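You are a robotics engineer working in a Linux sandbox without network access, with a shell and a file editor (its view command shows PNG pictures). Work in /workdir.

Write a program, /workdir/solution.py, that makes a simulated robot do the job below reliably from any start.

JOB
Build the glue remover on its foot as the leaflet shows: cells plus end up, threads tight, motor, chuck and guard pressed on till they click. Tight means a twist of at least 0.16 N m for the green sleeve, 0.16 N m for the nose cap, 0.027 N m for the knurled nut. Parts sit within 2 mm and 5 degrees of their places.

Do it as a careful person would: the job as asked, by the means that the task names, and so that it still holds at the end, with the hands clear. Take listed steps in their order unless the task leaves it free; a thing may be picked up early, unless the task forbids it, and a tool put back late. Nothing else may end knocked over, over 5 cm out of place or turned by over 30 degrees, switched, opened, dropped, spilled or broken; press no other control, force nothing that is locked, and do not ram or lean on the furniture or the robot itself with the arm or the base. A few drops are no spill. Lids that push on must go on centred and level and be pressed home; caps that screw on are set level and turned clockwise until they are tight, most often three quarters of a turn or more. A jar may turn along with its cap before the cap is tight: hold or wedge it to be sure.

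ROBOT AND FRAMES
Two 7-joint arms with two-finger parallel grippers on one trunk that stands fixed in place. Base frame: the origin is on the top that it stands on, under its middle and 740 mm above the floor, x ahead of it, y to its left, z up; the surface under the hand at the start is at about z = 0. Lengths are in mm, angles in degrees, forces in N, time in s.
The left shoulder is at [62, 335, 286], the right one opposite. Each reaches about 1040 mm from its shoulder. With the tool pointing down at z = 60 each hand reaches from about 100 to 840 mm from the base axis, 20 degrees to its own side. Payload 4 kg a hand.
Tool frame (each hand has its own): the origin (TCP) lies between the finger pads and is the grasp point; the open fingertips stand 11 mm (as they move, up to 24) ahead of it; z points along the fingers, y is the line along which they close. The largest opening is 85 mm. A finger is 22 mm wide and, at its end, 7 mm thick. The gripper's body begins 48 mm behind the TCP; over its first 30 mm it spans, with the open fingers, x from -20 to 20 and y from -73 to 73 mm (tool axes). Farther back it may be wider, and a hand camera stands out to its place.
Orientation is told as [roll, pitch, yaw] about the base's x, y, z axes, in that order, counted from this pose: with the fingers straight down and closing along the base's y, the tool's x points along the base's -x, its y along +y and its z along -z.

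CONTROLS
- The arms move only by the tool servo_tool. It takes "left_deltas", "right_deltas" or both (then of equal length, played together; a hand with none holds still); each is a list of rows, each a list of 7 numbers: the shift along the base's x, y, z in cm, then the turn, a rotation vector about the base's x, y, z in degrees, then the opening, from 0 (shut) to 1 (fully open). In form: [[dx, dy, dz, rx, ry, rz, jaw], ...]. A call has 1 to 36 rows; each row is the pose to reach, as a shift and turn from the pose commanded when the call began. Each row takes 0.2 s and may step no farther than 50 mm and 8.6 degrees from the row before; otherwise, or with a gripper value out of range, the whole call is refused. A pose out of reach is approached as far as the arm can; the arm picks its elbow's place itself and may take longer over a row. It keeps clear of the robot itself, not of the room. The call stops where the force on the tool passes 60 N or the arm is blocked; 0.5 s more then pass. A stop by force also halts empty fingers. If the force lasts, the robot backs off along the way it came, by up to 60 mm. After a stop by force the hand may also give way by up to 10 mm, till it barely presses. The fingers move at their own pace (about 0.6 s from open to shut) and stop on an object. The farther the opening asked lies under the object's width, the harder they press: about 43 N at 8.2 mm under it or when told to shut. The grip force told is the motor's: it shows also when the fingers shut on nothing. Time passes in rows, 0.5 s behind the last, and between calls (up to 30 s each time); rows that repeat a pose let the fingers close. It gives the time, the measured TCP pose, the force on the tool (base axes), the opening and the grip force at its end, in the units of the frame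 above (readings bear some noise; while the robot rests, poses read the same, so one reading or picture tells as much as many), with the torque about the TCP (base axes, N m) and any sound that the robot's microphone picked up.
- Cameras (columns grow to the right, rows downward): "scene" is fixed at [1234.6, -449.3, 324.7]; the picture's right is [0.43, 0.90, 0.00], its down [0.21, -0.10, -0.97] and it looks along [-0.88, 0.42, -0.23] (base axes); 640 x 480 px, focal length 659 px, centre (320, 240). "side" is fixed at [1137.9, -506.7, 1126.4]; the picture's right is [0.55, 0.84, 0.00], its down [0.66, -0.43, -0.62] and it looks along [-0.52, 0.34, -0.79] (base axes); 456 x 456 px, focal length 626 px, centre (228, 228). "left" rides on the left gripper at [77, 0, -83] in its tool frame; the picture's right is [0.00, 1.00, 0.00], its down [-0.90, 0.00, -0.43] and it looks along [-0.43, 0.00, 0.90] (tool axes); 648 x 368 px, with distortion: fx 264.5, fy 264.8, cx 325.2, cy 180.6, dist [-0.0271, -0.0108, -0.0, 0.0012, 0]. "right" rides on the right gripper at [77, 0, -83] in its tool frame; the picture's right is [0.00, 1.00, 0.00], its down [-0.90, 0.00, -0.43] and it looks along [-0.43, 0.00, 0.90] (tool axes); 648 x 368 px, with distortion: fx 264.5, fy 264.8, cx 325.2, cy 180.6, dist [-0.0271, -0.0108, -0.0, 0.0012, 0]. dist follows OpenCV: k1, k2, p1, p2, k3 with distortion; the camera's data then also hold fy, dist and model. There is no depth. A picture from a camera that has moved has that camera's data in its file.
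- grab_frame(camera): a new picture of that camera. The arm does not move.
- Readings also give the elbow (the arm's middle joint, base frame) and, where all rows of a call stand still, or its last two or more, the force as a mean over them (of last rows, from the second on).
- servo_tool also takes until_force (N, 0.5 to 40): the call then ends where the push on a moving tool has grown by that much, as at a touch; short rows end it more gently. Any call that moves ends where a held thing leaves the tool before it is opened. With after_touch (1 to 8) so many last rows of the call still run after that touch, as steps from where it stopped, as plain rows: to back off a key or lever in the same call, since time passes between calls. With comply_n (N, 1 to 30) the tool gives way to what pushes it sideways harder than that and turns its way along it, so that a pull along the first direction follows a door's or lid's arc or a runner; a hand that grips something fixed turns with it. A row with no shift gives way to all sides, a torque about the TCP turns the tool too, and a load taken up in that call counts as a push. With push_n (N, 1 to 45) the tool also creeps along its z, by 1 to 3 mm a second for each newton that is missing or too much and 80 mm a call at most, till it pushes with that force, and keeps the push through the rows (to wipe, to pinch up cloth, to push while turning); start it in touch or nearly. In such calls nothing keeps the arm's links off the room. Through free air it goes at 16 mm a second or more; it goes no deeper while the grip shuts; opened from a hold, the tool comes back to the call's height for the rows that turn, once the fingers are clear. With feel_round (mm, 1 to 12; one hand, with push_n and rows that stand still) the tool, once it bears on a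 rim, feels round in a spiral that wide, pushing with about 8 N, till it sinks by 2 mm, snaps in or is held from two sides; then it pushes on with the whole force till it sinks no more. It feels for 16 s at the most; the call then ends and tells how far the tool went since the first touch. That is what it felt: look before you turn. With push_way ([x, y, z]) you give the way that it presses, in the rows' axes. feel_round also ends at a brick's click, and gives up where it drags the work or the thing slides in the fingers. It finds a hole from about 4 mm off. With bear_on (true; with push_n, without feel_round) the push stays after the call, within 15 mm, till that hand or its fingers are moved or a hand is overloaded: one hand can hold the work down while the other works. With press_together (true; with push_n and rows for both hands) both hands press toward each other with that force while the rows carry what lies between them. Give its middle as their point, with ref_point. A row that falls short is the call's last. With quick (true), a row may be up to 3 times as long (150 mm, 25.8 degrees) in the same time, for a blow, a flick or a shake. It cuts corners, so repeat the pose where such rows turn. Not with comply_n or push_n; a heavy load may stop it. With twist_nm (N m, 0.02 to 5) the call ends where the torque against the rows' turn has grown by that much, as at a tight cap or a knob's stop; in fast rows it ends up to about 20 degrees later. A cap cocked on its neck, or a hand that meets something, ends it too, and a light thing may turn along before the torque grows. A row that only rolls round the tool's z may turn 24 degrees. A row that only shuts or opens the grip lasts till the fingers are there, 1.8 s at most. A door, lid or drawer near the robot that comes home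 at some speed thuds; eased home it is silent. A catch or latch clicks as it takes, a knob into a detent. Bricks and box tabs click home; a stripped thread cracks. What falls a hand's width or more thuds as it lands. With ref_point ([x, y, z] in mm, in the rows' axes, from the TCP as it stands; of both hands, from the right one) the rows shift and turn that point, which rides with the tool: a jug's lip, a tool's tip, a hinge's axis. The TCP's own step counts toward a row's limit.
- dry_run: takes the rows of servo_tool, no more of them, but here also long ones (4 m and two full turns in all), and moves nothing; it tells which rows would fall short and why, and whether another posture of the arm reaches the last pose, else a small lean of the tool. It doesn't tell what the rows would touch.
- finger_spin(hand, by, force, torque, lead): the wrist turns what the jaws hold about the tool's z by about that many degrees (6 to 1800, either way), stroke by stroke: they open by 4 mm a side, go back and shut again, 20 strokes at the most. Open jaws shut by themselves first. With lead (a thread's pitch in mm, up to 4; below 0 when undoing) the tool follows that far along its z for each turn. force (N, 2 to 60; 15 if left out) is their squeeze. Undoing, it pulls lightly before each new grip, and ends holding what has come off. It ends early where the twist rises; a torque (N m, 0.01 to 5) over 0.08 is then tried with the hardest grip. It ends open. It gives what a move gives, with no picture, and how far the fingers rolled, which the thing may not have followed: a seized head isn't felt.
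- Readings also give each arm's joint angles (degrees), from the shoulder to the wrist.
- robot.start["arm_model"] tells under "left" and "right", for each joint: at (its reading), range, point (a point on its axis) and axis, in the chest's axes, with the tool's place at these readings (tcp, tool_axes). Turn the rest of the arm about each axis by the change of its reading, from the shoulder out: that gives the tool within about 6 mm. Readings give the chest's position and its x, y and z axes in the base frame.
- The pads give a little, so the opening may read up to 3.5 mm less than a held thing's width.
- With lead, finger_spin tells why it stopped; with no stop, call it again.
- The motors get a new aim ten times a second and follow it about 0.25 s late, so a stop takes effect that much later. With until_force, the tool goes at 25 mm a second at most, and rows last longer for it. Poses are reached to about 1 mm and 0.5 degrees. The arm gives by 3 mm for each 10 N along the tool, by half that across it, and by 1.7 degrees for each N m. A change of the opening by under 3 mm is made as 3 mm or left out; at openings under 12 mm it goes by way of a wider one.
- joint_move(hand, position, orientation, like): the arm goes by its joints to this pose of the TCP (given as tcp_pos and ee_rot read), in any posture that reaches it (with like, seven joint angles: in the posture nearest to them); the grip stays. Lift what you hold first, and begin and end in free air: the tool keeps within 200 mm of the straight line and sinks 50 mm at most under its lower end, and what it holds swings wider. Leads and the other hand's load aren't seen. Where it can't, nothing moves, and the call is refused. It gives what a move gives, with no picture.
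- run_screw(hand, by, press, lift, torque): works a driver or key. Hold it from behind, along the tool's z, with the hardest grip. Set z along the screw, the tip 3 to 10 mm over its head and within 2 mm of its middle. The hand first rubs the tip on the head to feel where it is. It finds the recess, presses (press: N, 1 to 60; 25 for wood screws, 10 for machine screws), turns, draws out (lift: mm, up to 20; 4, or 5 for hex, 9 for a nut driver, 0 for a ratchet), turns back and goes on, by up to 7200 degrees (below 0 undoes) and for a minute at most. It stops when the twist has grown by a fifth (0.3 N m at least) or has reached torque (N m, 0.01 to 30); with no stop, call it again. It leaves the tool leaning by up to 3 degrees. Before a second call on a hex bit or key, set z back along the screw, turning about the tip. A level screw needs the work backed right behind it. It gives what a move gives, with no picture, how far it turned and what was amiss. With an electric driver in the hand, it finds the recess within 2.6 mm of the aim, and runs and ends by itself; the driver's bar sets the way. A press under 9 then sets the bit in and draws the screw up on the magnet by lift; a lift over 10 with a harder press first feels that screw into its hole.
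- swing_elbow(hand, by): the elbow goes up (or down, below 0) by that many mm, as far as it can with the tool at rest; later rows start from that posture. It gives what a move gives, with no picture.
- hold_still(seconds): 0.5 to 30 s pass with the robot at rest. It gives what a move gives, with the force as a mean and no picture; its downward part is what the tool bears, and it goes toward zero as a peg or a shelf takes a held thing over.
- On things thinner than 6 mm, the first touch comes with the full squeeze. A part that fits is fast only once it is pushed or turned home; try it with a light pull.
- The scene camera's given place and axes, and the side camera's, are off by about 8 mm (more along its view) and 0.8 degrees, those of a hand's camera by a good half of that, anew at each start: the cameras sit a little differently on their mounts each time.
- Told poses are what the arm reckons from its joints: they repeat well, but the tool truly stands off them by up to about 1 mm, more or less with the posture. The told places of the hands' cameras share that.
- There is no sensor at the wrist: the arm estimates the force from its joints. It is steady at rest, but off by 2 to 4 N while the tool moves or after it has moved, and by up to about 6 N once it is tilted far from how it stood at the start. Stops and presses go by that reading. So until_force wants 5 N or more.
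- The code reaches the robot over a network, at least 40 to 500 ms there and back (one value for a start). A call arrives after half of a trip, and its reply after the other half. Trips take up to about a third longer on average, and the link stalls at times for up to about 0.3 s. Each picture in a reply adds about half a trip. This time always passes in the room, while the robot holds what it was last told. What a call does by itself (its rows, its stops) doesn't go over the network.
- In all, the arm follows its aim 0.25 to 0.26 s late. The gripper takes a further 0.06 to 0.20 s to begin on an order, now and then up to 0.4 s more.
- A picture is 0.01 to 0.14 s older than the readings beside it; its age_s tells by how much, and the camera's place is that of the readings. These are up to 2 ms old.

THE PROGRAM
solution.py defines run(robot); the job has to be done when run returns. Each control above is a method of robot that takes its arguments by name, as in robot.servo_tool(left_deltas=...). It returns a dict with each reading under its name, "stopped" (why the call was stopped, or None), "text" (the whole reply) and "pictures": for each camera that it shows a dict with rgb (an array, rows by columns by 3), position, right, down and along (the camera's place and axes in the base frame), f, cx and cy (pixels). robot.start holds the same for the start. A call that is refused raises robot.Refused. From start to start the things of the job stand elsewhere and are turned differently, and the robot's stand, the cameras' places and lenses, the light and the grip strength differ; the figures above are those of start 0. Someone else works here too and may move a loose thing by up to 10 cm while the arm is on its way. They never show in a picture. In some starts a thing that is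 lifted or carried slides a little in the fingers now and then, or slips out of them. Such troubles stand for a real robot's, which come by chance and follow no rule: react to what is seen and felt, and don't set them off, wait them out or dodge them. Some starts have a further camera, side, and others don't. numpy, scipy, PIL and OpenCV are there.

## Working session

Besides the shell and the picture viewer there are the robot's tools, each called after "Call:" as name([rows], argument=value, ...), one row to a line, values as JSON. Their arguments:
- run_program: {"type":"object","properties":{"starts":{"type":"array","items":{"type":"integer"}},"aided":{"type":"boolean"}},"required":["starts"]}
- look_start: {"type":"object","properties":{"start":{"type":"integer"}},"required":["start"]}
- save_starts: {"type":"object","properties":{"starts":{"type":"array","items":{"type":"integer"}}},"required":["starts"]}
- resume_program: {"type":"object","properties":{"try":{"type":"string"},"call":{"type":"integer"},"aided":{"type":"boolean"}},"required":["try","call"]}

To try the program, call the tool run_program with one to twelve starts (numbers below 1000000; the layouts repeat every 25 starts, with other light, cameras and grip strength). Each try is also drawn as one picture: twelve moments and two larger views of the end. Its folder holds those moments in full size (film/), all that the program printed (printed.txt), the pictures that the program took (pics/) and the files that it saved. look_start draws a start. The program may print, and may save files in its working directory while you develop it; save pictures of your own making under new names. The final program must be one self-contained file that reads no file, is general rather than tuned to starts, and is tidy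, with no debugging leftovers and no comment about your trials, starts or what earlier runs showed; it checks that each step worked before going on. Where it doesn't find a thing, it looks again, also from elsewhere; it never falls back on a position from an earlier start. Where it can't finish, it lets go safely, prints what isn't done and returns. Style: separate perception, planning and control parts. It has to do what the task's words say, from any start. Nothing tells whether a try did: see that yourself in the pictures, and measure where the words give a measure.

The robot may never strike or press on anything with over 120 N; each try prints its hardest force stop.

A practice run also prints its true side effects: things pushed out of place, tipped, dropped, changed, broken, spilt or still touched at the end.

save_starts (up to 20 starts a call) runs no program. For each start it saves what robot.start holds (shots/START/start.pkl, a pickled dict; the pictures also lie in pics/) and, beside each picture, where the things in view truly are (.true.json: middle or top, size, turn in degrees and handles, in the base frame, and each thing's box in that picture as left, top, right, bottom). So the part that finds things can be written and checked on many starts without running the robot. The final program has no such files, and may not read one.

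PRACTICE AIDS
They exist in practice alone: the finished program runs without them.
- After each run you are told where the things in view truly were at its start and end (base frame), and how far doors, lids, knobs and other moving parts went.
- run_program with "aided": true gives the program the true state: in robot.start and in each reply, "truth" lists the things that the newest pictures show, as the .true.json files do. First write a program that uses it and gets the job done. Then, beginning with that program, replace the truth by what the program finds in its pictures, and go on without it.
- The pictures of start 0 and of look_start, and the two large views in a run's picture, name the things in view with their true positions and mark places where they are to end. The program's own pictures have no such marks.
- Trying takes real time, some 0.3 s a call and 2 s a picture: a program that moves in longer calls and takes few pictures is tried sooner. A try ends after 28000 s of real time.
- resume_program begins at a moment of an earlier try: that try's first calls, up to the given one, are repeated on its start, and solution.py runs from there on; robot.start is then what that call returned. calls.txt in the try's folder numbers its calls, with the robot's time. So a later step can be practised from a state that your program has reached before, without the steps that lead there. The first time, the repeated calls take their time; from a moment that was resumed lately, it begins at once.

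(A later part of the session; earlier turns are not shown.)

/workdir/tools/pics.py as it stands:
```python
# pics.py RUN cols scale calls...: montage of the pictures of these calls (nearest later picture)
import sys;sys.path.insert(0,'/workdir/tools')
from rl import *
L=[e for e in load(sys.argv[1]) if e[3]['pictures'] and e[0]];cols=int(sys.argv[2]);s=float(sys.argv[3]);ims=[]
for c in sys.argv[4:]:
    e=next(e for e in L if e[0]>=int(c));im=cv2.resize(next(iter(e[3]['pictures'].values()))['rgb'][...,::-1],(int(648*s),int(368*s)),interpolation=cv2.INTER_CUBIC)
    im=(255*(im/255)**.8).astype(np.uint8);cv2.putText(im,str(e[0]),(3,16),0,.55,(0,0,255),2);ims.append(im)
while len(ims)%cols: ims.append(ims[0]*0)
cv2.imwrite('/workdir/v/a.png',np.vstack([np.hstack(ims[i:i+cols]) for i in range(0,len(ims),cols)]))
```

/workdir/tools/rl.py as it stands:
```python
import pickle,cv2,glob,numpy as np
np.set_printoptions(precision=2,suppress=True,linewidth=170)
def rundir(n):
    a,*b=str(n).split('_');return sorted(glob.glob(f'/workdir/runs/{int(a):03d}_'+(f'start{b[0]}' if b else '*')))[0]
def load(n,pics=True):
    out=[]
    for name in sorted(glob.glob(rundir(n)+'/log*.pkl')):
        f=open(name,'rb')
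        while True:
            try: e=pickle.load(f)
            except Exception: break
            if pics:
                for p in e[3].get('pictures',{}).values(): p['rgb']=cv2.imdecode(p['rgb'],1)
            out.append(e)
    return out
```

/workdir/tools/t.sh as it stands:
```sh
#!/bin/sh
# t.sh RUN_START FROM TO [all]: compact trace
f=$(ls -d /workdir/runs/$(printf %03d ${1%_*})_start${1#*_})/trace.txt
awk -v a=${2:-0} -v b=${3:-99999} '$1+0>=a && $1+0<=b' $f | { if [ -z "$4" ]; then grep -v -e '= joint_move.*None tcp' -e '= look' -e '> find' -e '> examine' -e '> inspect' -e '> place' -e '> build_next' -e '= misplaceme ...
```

```bash
cd /workdir && tools/t.sh 50_101 70 140 | cut -c1-170 | grep -E 'PRINT|identify|take|play' | head -40; python3 tools/pics.py 50_101 2 1 90 118 128 140
```

```text
 70 201 = play([3],31.70) tcp(271.6,-117.9,102.1) F[-0.3,0.1,-0.3] w31.9 
 71 204 = play([8],uf=9) tcp(270.9,-118.4,64.1) F[-0.4,-0.1,0.8] w31.9 
 73 206 = play([8],uf=7) tcp(271.9,-118.2,42.1) F[-0.8,0.6,1.7] w31.9 
 74 208 = play([3],0) tcp(271.9,-118.1,42.3) F[-0.6,0.7,1.7] w17.9 
 76 210 = play([4]) tcp(271.5,-118.6,50.4) F[-2.2,0.9,-1.5] w17.9 
 77 212 = play([5]) tcp(271.1,-118.4,103.0) F[0.3,1.4,-0.8] w17.9 
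 77 212 < take held (-0.3,0.5,41.8)/ax[0.003,0.001,-1.0]/y30.0 planned (0.0,0.0,42.0)/ax[0.0,0.0,-1.0]/y30.0 
 78 215 PRINT Setback: the right arm was stopped on its way: stopped (right hand): the held thing left the tool; the commanded pose is now the measured one
 79 216 = play([3],0) tcp(415.7,-44.4,174.8) F[0.9,-0.2,0.1] w0.0 
 79 216 PRINT While putting a part back: the second cell slipped out of the fingers
 80 219 = play([3],85.00) tcp(415.7,-44.4,174.8) F[1.1,-0.2,0.0] w85.1 
 92 246 = identify(second cell,[2],(531.2,-60.5,13.6)/up/y0.0) -> (0.18,(552.4,-62.9,8.1)/ax[-0.997,-0.0,0.081]/y-0.7,0.00) [2.5s]
 99 264 = identify(second cell,[2],(448.5,-8.3,13.6)/up/y-0.0) -> (0.14,(480.0,-23.7,22.5)/ax[-0.903,0.43,-0.0]/y158.5,0.00) [2.4s]
 106 287 = identify(second cell,[2],(510.9,-64.4,13.6)/up/y-0.0) -> (0.20,(501.7,-62.5,10.5)/ax[0.982,0.06,0.181]/y-167.2,0.05) [2.6s]
 109 299 = identify(second cell,[3],(501.7,-62.5,10.5)/ax[0.982,0.06,0.181]/y-167.2) -> (0.18,(500.8,-62.8,8.5)/ax[0.977,0.057,0.204]/y-168.6,0.05) [3.9s]
 110 308 = play([3]) tcp(508.3,-59.7,113.3) F[-2.2,1.4,-2.4] w85.1 
 116 321 = identify(second cell,[2],(510.9,-64.4,13.6)/up/y-0.0) -> (0.12,(484.1,-55.5,36.6)/ax[0.375,0.231,0.898]/y-119.6,0.20) [3.4s]
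 123 339 = identify(second cell,[2],(509.1,-33.4,24.3)/up/y0.2) -> (0.26,(489.5,-34.1,31.1)/ax[0.07,-0.257,0.964]/y119.8,0.20) [2.5s]
 127 355 = identify(second cell,[3],(489.5,-34.1,31.1)/ax[0.07,-0.257,0.964]/y119.8) -> (0.34,(482.2,-24.9,23.9)/ax[0.131,-0.087,0.988]/y-59.5,0.21) [3.0s]
 127 355 > take(second cell,Carry(5.92 right w17.7 open[31.7,31.7] grasp(-15.0,1.2,47.5)/ax[0.826,-0.065,-0.559]/y175.5 goal(349.9,-164.1,4.3)/up/y154.5 above[58,58,0,64,
 130 373 = play([3],31.70) tcp(481.6,-15.8,132.9) F[0.6,0.7,-0.3] w31.9 
 131 375 = play([8],uf=9) tcp(481.7,-15.8,94.8) F[-0.3,1.3,2.0] w31.9 
 133 378 = play([8],uf=7) tcp(481.1,-13.7,72.3) F[-0.4,1.1,0.9] w31.9 
 134 380 = play([3],0) tcp(481.4,-13.3,72.5) F[-0.4,1.4,1.2] w0.0 
 135 382 = play([3],31.70) tcp(481.4,-13.3,72.5) F[-0.3,1.5,1.1] w31.9 
 135 382 PRINT Setback: the fingers shut to 0.0 mm on the second cell
 136 383 = play([3]) tcp(481.2,-13.7,108.0) F[-0.3,1.8,-1.7] w31.9 
 136 383 > take_off(second cell)
 137 386 = play([3],85.00) tcp(481.2,-13.8,107.5) F[-0.4,1.9,-1.6] w85.1 
```

View /workdir/v/a.png

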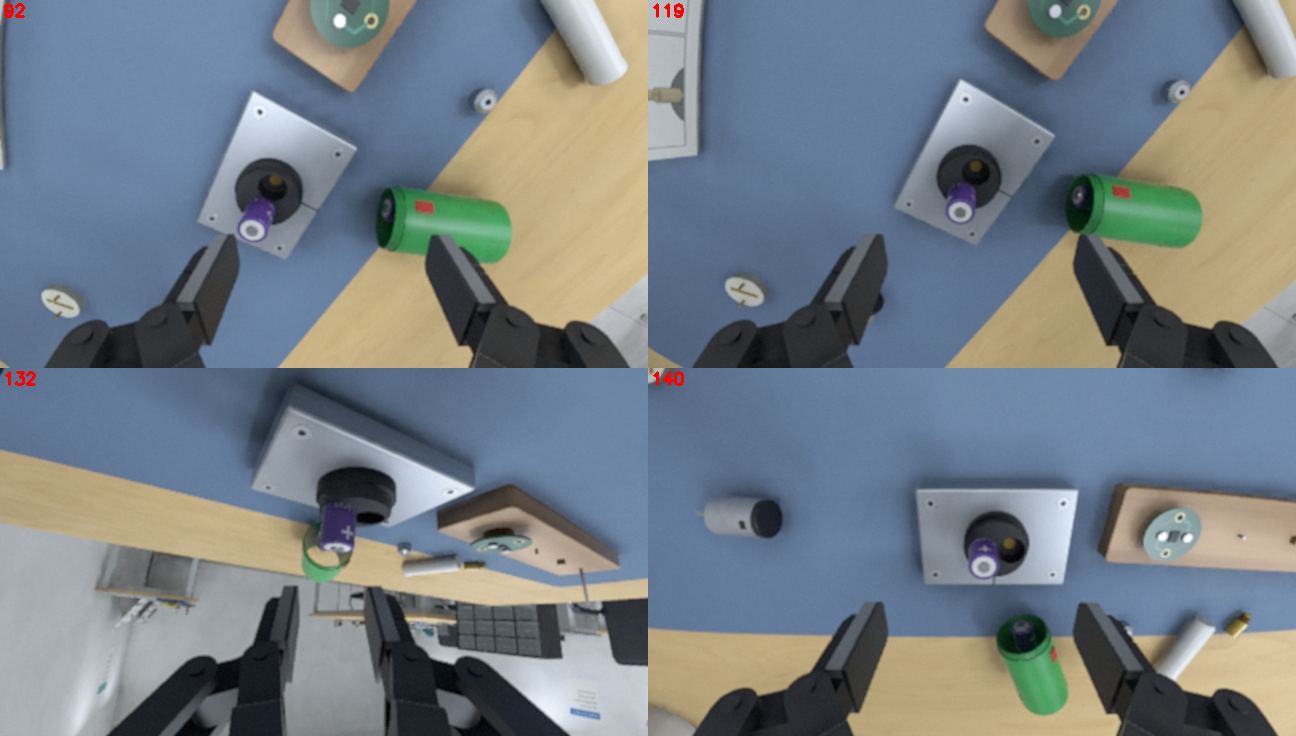

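```bash
cd /workdir && wc -l src/*.py
```

```text
    11 src/00_head.py
   106 src/10_geometry.py
   189 src/20_shapes.py
   152 src/25_parts.py
   316 src/30_vision.py
   248 src/35_search.py
   256 src/40_scene.py
   207 src/50_kinematics.py
    39 src/60_planning.py
   279 src/62_grasps.py
   129 src/70_control.py
   264 src/80_looking.py
   274 src/85_handling.py
   197 src/90_job.py
  2667 total
```

```bash
cd /workdir && cat src/85_handling.py
```

```text
# ======================================================================================
# Control: taking, placing and fastening parts
# ======================================================================================

class Fitter:
    """Handles one part at a time with the crew's working arm."""

    def __init__(self, crew):
        self.crew, self.scene = crew, crew.scene
        self.part = self.held = self.carry = self.origin = None
        self.clicked, self.turned = set(), dict.fromkeys(PARTS, 0.0)
        self.misses, self.slid = 0, np.zeros(3)

    @property
    def arm(self):
        return self.crew.arm

    @property
    def load(self):
        return np.r_[self.held(self.part.shape.middle), self.part.shape.reach]

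    @property
    def leeway(self):
        """The room that the hand is to have at a part. It varies with the misses, so that they aren't repeated."""
        return 0.6 + 1.5 * (self.misses % 3)

    def _grips(self, width):
        return max(width - 4.0, 1.0) < self.arm.width < width + 2.0

    def _approach(self, tool):
        """Move down to a pose in free air."""
        stopped = self.arm.move(tool, step=5, until_force=9)
        if stopped and norm(self.arm.pose.p - tool.p) > 3:
            raise Setback("the hand was stopped on its way down: %s" % stopped)

    def take(self, part, carry):
        """Pick a part up as planned, and learn how it sits in the fingers."""
        arm, scene = self.crew.use(carry.side), self.scene
        self.crew.go([carry.above])
        arm.grip(carry.opening[0])
        pose = scene.loose[part]
        others = scene.near(pose.p, part)
        self.misses += 1
        self._approach((pose @ carry.grasp).shifted(Z * 22))
        view, wobble = arm.look(), 1.0 * (part.stand is not None)
        freedom = [0.15 if part.slender else 1.0, 1.2, 0.2, wobble, 0, 1.0 * lies(pose)]
        pose = refine([view], part.shape, pose, freedom, level_axes(view.tool), others)
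        if rating([view], part.shape, pose, others) < (0.05 if part.slender else 0.17):
            raise Setback("the %s is no longer where it was" % part.name)
        tool = pose @ carry.grasp
        if carry.opening[0] < carry.width + 10:
            arm.move(tool.shifted(Z * 18))
            arm.align(np.zeros(3), tool.p)
            tool = arm.aim.shifted(Z * (tool.p - arm.pose.p)[2])
        if carry.by_touch:
            arm.move(tool.shifted(Z * 4), step=3, until_force=7)
            if not arm.sink(13, 0.8, 5) or arm.pose.p[2] > tool.p[2] + 3.5:
                raise Setback("the fingertips didn't come to rest beside the %s" % part.name)
            pose = pose.shifted(Z * (arm.pose.p[2] - fingertip(arm.width) + fingertip(carry.width) - tool.p[2]))
        elif arm.move(tool, step=3, until_force=7):
            if arm.pose.p[2] > tool.p[2] + 2.0:
                raise Setback("the fingers met something above the %s" % part.name)
            arm.move(arm.aim.shifted(Z * 0.7))
        width = arm.grip(0)
        if not self._grips(carry.width):
            arm.grip(carry.opening[0])
            raise Setback("the fingers shut to %.1f mm on the %s" % (width, part.name))
        self.part, self.carry, self.origin, self.misses = part, carry, pose, 0
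        self.held = fit_gripped(arm.look(), part, pose, others)
        scene.forget(part)
        scene.ruled_out.clear()
        arm.move(arm.aim.shifted(Z * 8), step=2)
        arm.move(arm.aim.shifted(Z * (arm.chain.pose(carry.above).p - arm.aim.p)[2]), step=12)
        self._check_hold()

    def _check_hold(self, view=None):
        """Make sure that the part is still in the fingers, and with a picture, where."""
        if self.arm.said("left the tool"):
            self.arm.grip(0)
        if not self._grips(self.carry.width):
            part, self.part = self.part, None
            self.scene.last_seen[part] = self.arm.pose(self.held(part.shape.middle))
            raise Setback("the %s slipped out of the fingers" % part.name)
        if view is not None:
            self.held = fit_held(view, self.part, self.held)

    def _let_go(self, opening):
        part, self.part = self.part, None
        self.arm.grip(opening)
        self.arm.move(self.arm.aim.shifted(Z * 30), step=6)
        return part

    def set_down(self, pose, over, opening):
        """Put the held part down at a pose, coming from the posture over."""
        arm, part = self.arm, self.part
        self.crew.go([over], self.load)
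        self._check_hold(arm.look())
        self._approach((pose @ self.held.inv()).shifted(Z * 5))
        arm.sink(13, 1.0, 5)
        self._check_hold()
        placed = pose.shifted((arm.pose(self.held.p) - pose.p) * [1, 1, 0])
        self._let_go(opening)
        self.scene.loose[part] = placed

    def insert(self):
        """Bring the held part to its seat, feel it in and let go."""
        arm, scene, part, carry, heights = self.arm, self.scene, self.part, self.carry, self.part.heights
        turned = upright((0, 0, 0), carry.goal.yaw - scene.seat(part, 0).yaw)
        top = scene.tower_top()
        self.crew.go([carry.over], self.load)
        arm.snapped = False
        for twist in (0, 0, 6, -6):
            self._check_hold()
            arm.move(scene.seat(part, top + 22) @ turned @ self.held.inv(), step=8, rest=1)
            view = arm.look()
            self._check_hold(view)
            error = scene.misplacement(view, others=[(part.shape, view.tool @ self.held)])
            seat = (scene.seat(part, heights.lodged) @ turned).shifted(error).turned(turn(Z * twist * part.keyed))
            if self.crew.obstacles(arm).hand_gap([seat.shifted(Z * 2 - error) @ self.held.inv()],
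                                                 hand_boxes(carry.width, carry.width)) <= 0:
                raise Setback("the %s has slid too far in the fingers" % part.name)
            self._approach(seat.shifted(Z * (top + 4 - heights.lodged)) @ self.held.inv())
            if self._feel_in(seat):
                self._let_go(carry.opening[1])
                self._listen(part)
                scene.built[part] = scene.seat(part, heights.lodged) @ turned
                return
        raise Setback("the %s doesn't go in" % part.name)

    def _feel_in(self, seat):
        """Lower the held part along its seat's axis, past whatever it catches on. Tells whether it got in."""
        arm, part, heights = self.arm, self.part, self.part.heights

        def height():
            self._check_hold()
            return arm.pose(self.held.p)[2] - seat.p[2] + heights.lodged

        if height() > heights.entry + 7:
            arm.align(self.held.p, seat.p)
            arm.sink(height() - heights.entry - 3, 4.0, 6)
        arm.align(self.held.p, seat.p)
        rest_force = arm.force[2]
        for _ in range(6):
            arm.sink(height() - heights.seat + 3, 1.0 if height() < heights.seat + 22 else 2.0, 6)
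            touched = height()
            arm.push(rest_force + 8)
            if part.keyed and height() > max(heights.caught, touched - 1.5):
                about = arm.pose(self.held.p)
                arm.push(rest_force + 7, [arm.aim.turned(turn(Z * angle), about) for angle in (2, 4, 2, 0, -2, -4, -2, 0, 0)])
            if height() > max(heights.caught, touched - 1.5):
                arm.push(rest_force + 9, feel_round=2.5)
            if heights.seat - 6 < height() < heights.caught:
                return True
            if height() > touched - 1.5 or height() < heights.caught:
                break
        arm.move(arm.aim.shifted(Z * (self.scene.tower_top() + 8 - height())), step=3)
        return False

    def slide_block(self, slide, grips):
        """Take the parts block by its sides and slide it. Tells whether an arm could get at it."""
        choice = plan_stand([tool for tool, _ in grips], 60, self.crew.workers(), 40)
        if choice is None:
            return False
        side, index, posture = choice
        arm, (tool, opening) = self.crew.use(side), grips[index]
        self.crew.go([posture])
        arm.grip(opening)
        self._approach(tool)
        if abs(arm.grip(0) - 2 * BLOCK.high[1]) < 4:
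            arm.move(arm.aim.shifted(slide), step=2, until_force=12)
        moved = (arm.pose.p - tool.p) * [1, 1, 0]
        self.slid = self.slid + moved
        self.scene.move_block(self.scene.block.shifted(moved))
        arm.grip(opening)
        arm.move(arm.aim.shifted(Z * 40), step=8)
        return True

    def recover(self):
        """After a setback: put back what the hand holds, and clear the hand."""
        if self.part is not None:
            try:
                self._check_hold()
                self.set_down(self.origin, self.carry.above, self.carry.opening[0])
            except Setback as setback:
                print("While putting a part back:", setback)
        if self.part is not None:
            self.arm.sink(400, 5.0, 6)
            self.scene.last_seen[self._let_go(self.carry.opening[0])] = self.arm.pose.p
        self.crew.rise()

    def _stand_at(self, poses, opening, elbow_room):
        """Bring the hand down to just over one of these upright poses at the tower. Gives that pose."""
        scene = self.scene
        choice = plan_stand(poses, scene.tower_top() + 55 - poses[0].p[2], self.crew.workers(), elbow_room)
        if choice is None:
            raise Setback("no arm reaches the tower from above")
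        side, index, posture = choice
        on_foot = scene.foot.inv() @ poses[index]
        arm = self.crew.use(side)
        self.crew.go([posture])
        arm.grip(opening)
        tool = (scene.foot @ on_foot).shifted(scene.misplacement(arm.look()))
        self._approach(tool.shifted(Z * 5))
        arm.align(np.zeros(3), tool.p)
        return tool

    def _stand_over(self, part, tips, width, opening, elbow_room):
        """Bring the upright hand to a built part, the fingertips at a height on it. Gives the tool's pose there."""
        p = self.scene.built[part](Z * tips) + Z * fingertip(width)
        return self._stand_at([Pose(p, turn(Z * yaw) @ TOOL_DOWN) for yaw in range(0, 360, 30)], opening, elbow_room)

    def click(self, part):
        """Press on a built part with the fingertips, ever harder, until it snaps in. Gives the last force."""
        height, opening = part.fastening
        tool = self._stand_over(part, height, opening, opening, 40)
        arm, path = self.arm, []
        arm.snapped, rest_force = False, arm.force[2]
        if not arm.sink(12, 1.0, 5) and not arm.snapped:
            raise Setback("the fingertips didn't meet the %s" % part.name)
        while not arm.snapped and arm.force[2] - rest_force < 50 and len(path) < 24:
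            path.append(arm.aim)
            if arm.play([arm.aim.shifted((tool.p - arm.pose.p) * [0.7, 0.7, 0] - Z * 2.0)] * 3):
                break
        pressed = arm.force[2] - rest_force
        arm.play(path[::-2] + [tool.shifted(Z * lift) for lift in (4, 15, 30)])
        self._listen(part)
        return pressed

    def _listen(self, part):
        if self.arm.snapped and isinstance(part.fastening, Click):
            self.clicked.add(part)

    def screw(self, part):
        """Run a built part down its thread and tighten it. Tells whether the torque was reached."""
        thread = part.fastening
        tool = self._stand_over(part, thread.tips, 2 * part.radius, 2 * part.radius + 12, 90)
        arm, stops = self.arm, 0
        arm.sink(arm.pose.p[2] - tool.p[2], 2.0, 8)
        for _ in range(6):
            rolled, tight = arm.spin(540, thread)
            self.turned[part] += rolled
            stops = stops + 1 if tight else 0
            if stops == 2:
                break
        arm.move(arm.aim.shifted(Z * 30), step=6)
        return stops == 2

    def unscrew(self, part):
        """Back a part off a thread on which it has jammed, and set it level on the thread's start."""
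        thread = part.fastening
        tool = self._stand_over(part, thread.tips, 2 * part.radius, 2 * part.radius + 12, 90)
        arm = self.arm
        arm.sink(arm.pose.p[2] - tool.p[2], 2.0, 8)
        arm.spin(-min(self.turned[part] + 120, 1200), thread._replace(torque=3 * thread.torque))
        self.turned[part] = 0.0
        arm.grip(0)
        arm.push(arm.force[2] + 6)
        arm.grip(2 * part.radius + 12)
        arm.move(arm.aim.shifted(Z * 30), step=6)

    def square_up(self):
        """Centre the loose stack on the cells between the fingers, from two sides, and press it down."""
        scene, width = self.scene, 2 * NAMED["contact bridge"].radius
        p = scene.foot(Z * (max(51.0, scene.tower_top() - 62) + fingertip(width)))
        for yaws in ((0, 180), (90, 270)):
            tool = self._stand_at([Pose(p, turn(Z * (scene.foot.yaw + yaw)) @ TOOL_DOWN) for yaw in yaws], Arm.OPEN, 40)
            arm = self.arm
            arm.move(tool, step=3, until_force=8)
            for opening in (64, 52, 0):
                arm.grip(opening)
            about = arm.aim.p
            arm.push(arm.force[2] + 7, [arm.aim.turned(turn(Z * angle), about) for angle in (0, 3, 0, -3, 0, 0, 0)])
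            arm.grip(width + 14)
            arm.move(arm.aim.shifted(Z * 30), step=6)
```

```bash
cd /workdir && cat src/90_job.py
```

```text
# ======================================================================================
# The job
# ======================================================================================

class Job:
    """Builds the parts in their order, and checks each before going on."""

    SETBACKS_IN_A_ROW, SETBACKS_IN_ALL = 15, 60
    TOWER_ROOM = 92.0
    STACK = PARTS[2:6]

    def __init__(self, robot):
        self.robot, self.done, self.setbacks, self.in_doubt = robot, [], 0, False
        self.crew = Crew(robot)
        self.scene, self.fitter = self.crew.scene, Fitter(self.crew)

    def attempt(self, step, *arguments):
        """Repeat a step until it passes without a setback."""
        for _ in range(min(self.SETBACKS_IN_A_ROW, self.SETBACKS_IN_ALL - self.setbacks)):
            try:
                return step(*arguments)
            except (Setback, self.robot.Refused) as setback:
                print("Setback:", setback)
                self.setbacks, self.in_doubt = self.setbacks + 1, True
                self.fitter.recover()
        raise Setback("too many setbacks")

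    def work(self):
        self.attempt(self.crew.use, self.crew.main.side)
        self.attempt(self.crew.survey)
        self.attempt(self.clear_round_foot)
        while len(self.done) < len(PARTS):
            self.attempt(self.build_next)

    def build_next(self):
        if self.in_doubt:
            self.review()
        part = PARTS[len(self.done)]
        if part not in self.scene.built:
            self.place(part)
            if not self.lodged(part):
                raise Setback("the %s doesn't sit right" % part.name)
        if isinstance(part.fastening, Click):
            self.click_home(part)
        elif isinstance(part.fastening, Thread):
            self.screw_tight(part)
        self.done.append(part)

    # ---- moving parts

    def clear_round_foot(self):
        """Move late parts away from the foot, where the growing tower would keep the hand from them."""
        def crowds(part):
            return part in self.scene.loose and not part.stand \
                and norm((self.scene.loose[part](part.shape.middle) - self.scene.foot.p)[:2]) < self.TOWER_ROOM

        for part in PARTS[PARTS.index(NAMED["motor"]):]:
            if crowds(part) and self.crew.examine(part) and crowds(part):
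                self.move_aside(part)

    def move_aside(self, part):
        carry = plan_set_down(self.scene, part, self.crew.workers(part), self.fitter.leeway)
        if carry is not None:
            self.fitter.take(part, carry)
            self.fitter.set_down(carry.goal, carry.over, carry.opening[1])
        return carry is not None

    def place(self, part):
        """Bring a part to its seat, by way of handier spots if need be."""
        for detours in range(6):
            self.crew.find(part)
            carry, to_seat = plan_toward_seat(self.scene, part, self.crew.workers(part), self.fitter.leeway,
                                              detours == 0 and not part.stand)
            if carry is None:
                self.make_room(part)
                continue
            self.fitter.take(part, carry)
            if to_seat:
                return self.fitter.insert()
            self.fitter.set_down(carry.goal, carry.over, carry.opening[1])
        raise Setback("the %s can't be brought to its seat" % part.name)

    def make_room(self, part):
        """Move the parts block or the nearest loose neighbour away from a part."""
        plan = self.scene.block and plan_block_slide(self.scene, part, self.crew.workers(part), self.fitter.slid)
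        if plan and self.fitter.slide_block(*plan):
            return
        centre = self.scene.loose[part](part.shape.middle)
        gaps = {other: norm(pose(other.shape.points) - centre).min() - part.shape.reach
                for other, pose in self.scene.loose.items() if other is not part and not other.stand}
        for other in sorted(gaps, key=gaps.get):
            if gaps[other] < 40 and self.crew.examine(other) and self.move_aside(other):
                return
        self.fitter.misses += 1
        raise Setback("there is no way to take hold of the %s" % part.name)

    # ---- checking and fastening

    def sits(self, part, height, margin):
        """Look whether a built part is level and centred, and at most a margin over this height."""
        if part not in self.scene.built or not self.crew.inspect(part):
            return False
        pose, seat = self.scene.built[part], self.scene.foot @ Pose([part.offset, 0, height])
        if pose.p[2] > seat.p[2] + margin or norm((pose.p - seat.p)[:2]) > (3.2 if part.slender else 2.4) \
                or slope_of(pose) > (2.4 if part.radius > 12 else 4.8):
            return False
        self.scene.built[part] = Pose([*pose.p[:2], seat.p[2]], pose.R)
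        return True

    def lodged(self, part):
        heights = part.heights
        if part.fastening:
            return self.sits(part, heights.lodged, max(heights.caught + 0.7 - heights.lodged, 2.0))
        return self.sits(part, heights.seat, 1.6 if part.flat else 3.0)

    def fixed(self, part):
        """Whether a part has clicked in or is on its thread, so that it must not be pulled at."""
        return part in self.fitter.clicked or self.fitter.turned[part] > 0

    def click_home(self, part):
        pressed = 0.0 if part in self.fitter.clicked else self.fitter.click(part)
        margin = 2.5 if part in self.fitter.clicked else 1.0 if pressed > 45 else 0.0
        if not self.sits(part, part.heights.seat, margin):
            raise Setback("the %s hasn't clicked home" % part.name)

    def screw_tight(self, part):
        tight = self.fitter.screw(part)
        run_down = self.fitter.turned[part] > 750
        if tight and self.sits(part, part.heights.seat, 2.6 if run_down else 1.3):
            return
        if tight and not run_down and part in self.scene.built:
            self.fitter.unscrew(part)
        raise Setback("the %s isn't screwed down tight" % part.name)

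    def review(self):
        """After a setback: check the tower from the top down, and take off what doesn't sit right."""
        scene, part = self.scene, PARTS[len(self.done)]
        at_tower = part not in scene.loose and norm((scene.last_seen.get(part, np.zeros(3)) - scene.foot.p)[:2]) < 45
        if part in scene.built or at_tower or self.fixed(part):
            if self.verify(part):
                self.in_doubt = False
                return
        elif part in scene.loose and scene.on_tower(part, scene.loose[part]):
            self.take_off(part)
        while self.done and self.exposed(self.done[-1]) and not self.verify(self.done[-1]):
            pass
        self.in_doubt = False

    def exposed(self, part):
        """Whether a part on top of the tower could have been knocked off its seat."""
        return part.fastening is None or part in self.STACK

    def verify(self, part):
        """Whether the topmost part sits right, or can be made to. If not, it is taken off the tower."""
        scene = self.scene
        for squared in (False, True):
            scene.built.setdefault(part, scene.seat(part, part.heights.lodged))
            if self.lodged(part):
                return True
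            if squared or part not in self.STACK or not (part in self.done or part in scene.built):
                break
            scene.built.setdefault(part, scene.seat(part, part.heights.lodged))
            self.fitter.square_up()
        if self.fixed(part):
            raise Setback("the %s is fastened but out of line" % part.name)
        if part in self.done:
            self.done.remove(part)
        if part in scene.built:
            scene.loose[part] = scene.built.pop(part)
        self.take_off(part)
        return False

    def take_off(self, part):
        self.crew.find(part)
        if self.scene.on_tower(part, self.scene.loose[part]) and not self.move_aside(part):
            raise Setback("the %s can't be taken off the tower" % part.name)

    def stand_clear(self):
        self.fitter.recover()
        self.crew.arm.grip(Arm.OPEN)
        self.crew.park(self.crew.arm)


def run(robot):
    job = None
    try:
        job = Job(robot)
        job.work()
    except (Setback, robot.Refused) as setback:
        print("Giving up:", setback)
    if job is not None:
        try:
            job.stand_clear()
        except (Setback, robot.Refused) as setback:
            print("The arm could not be parked:", setback)
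    left = PARTS[len(job.done) if job else 0:]
    print("Not built: " + ", ".join(part.name for part in left) if left else "The glue remover is built.")
```

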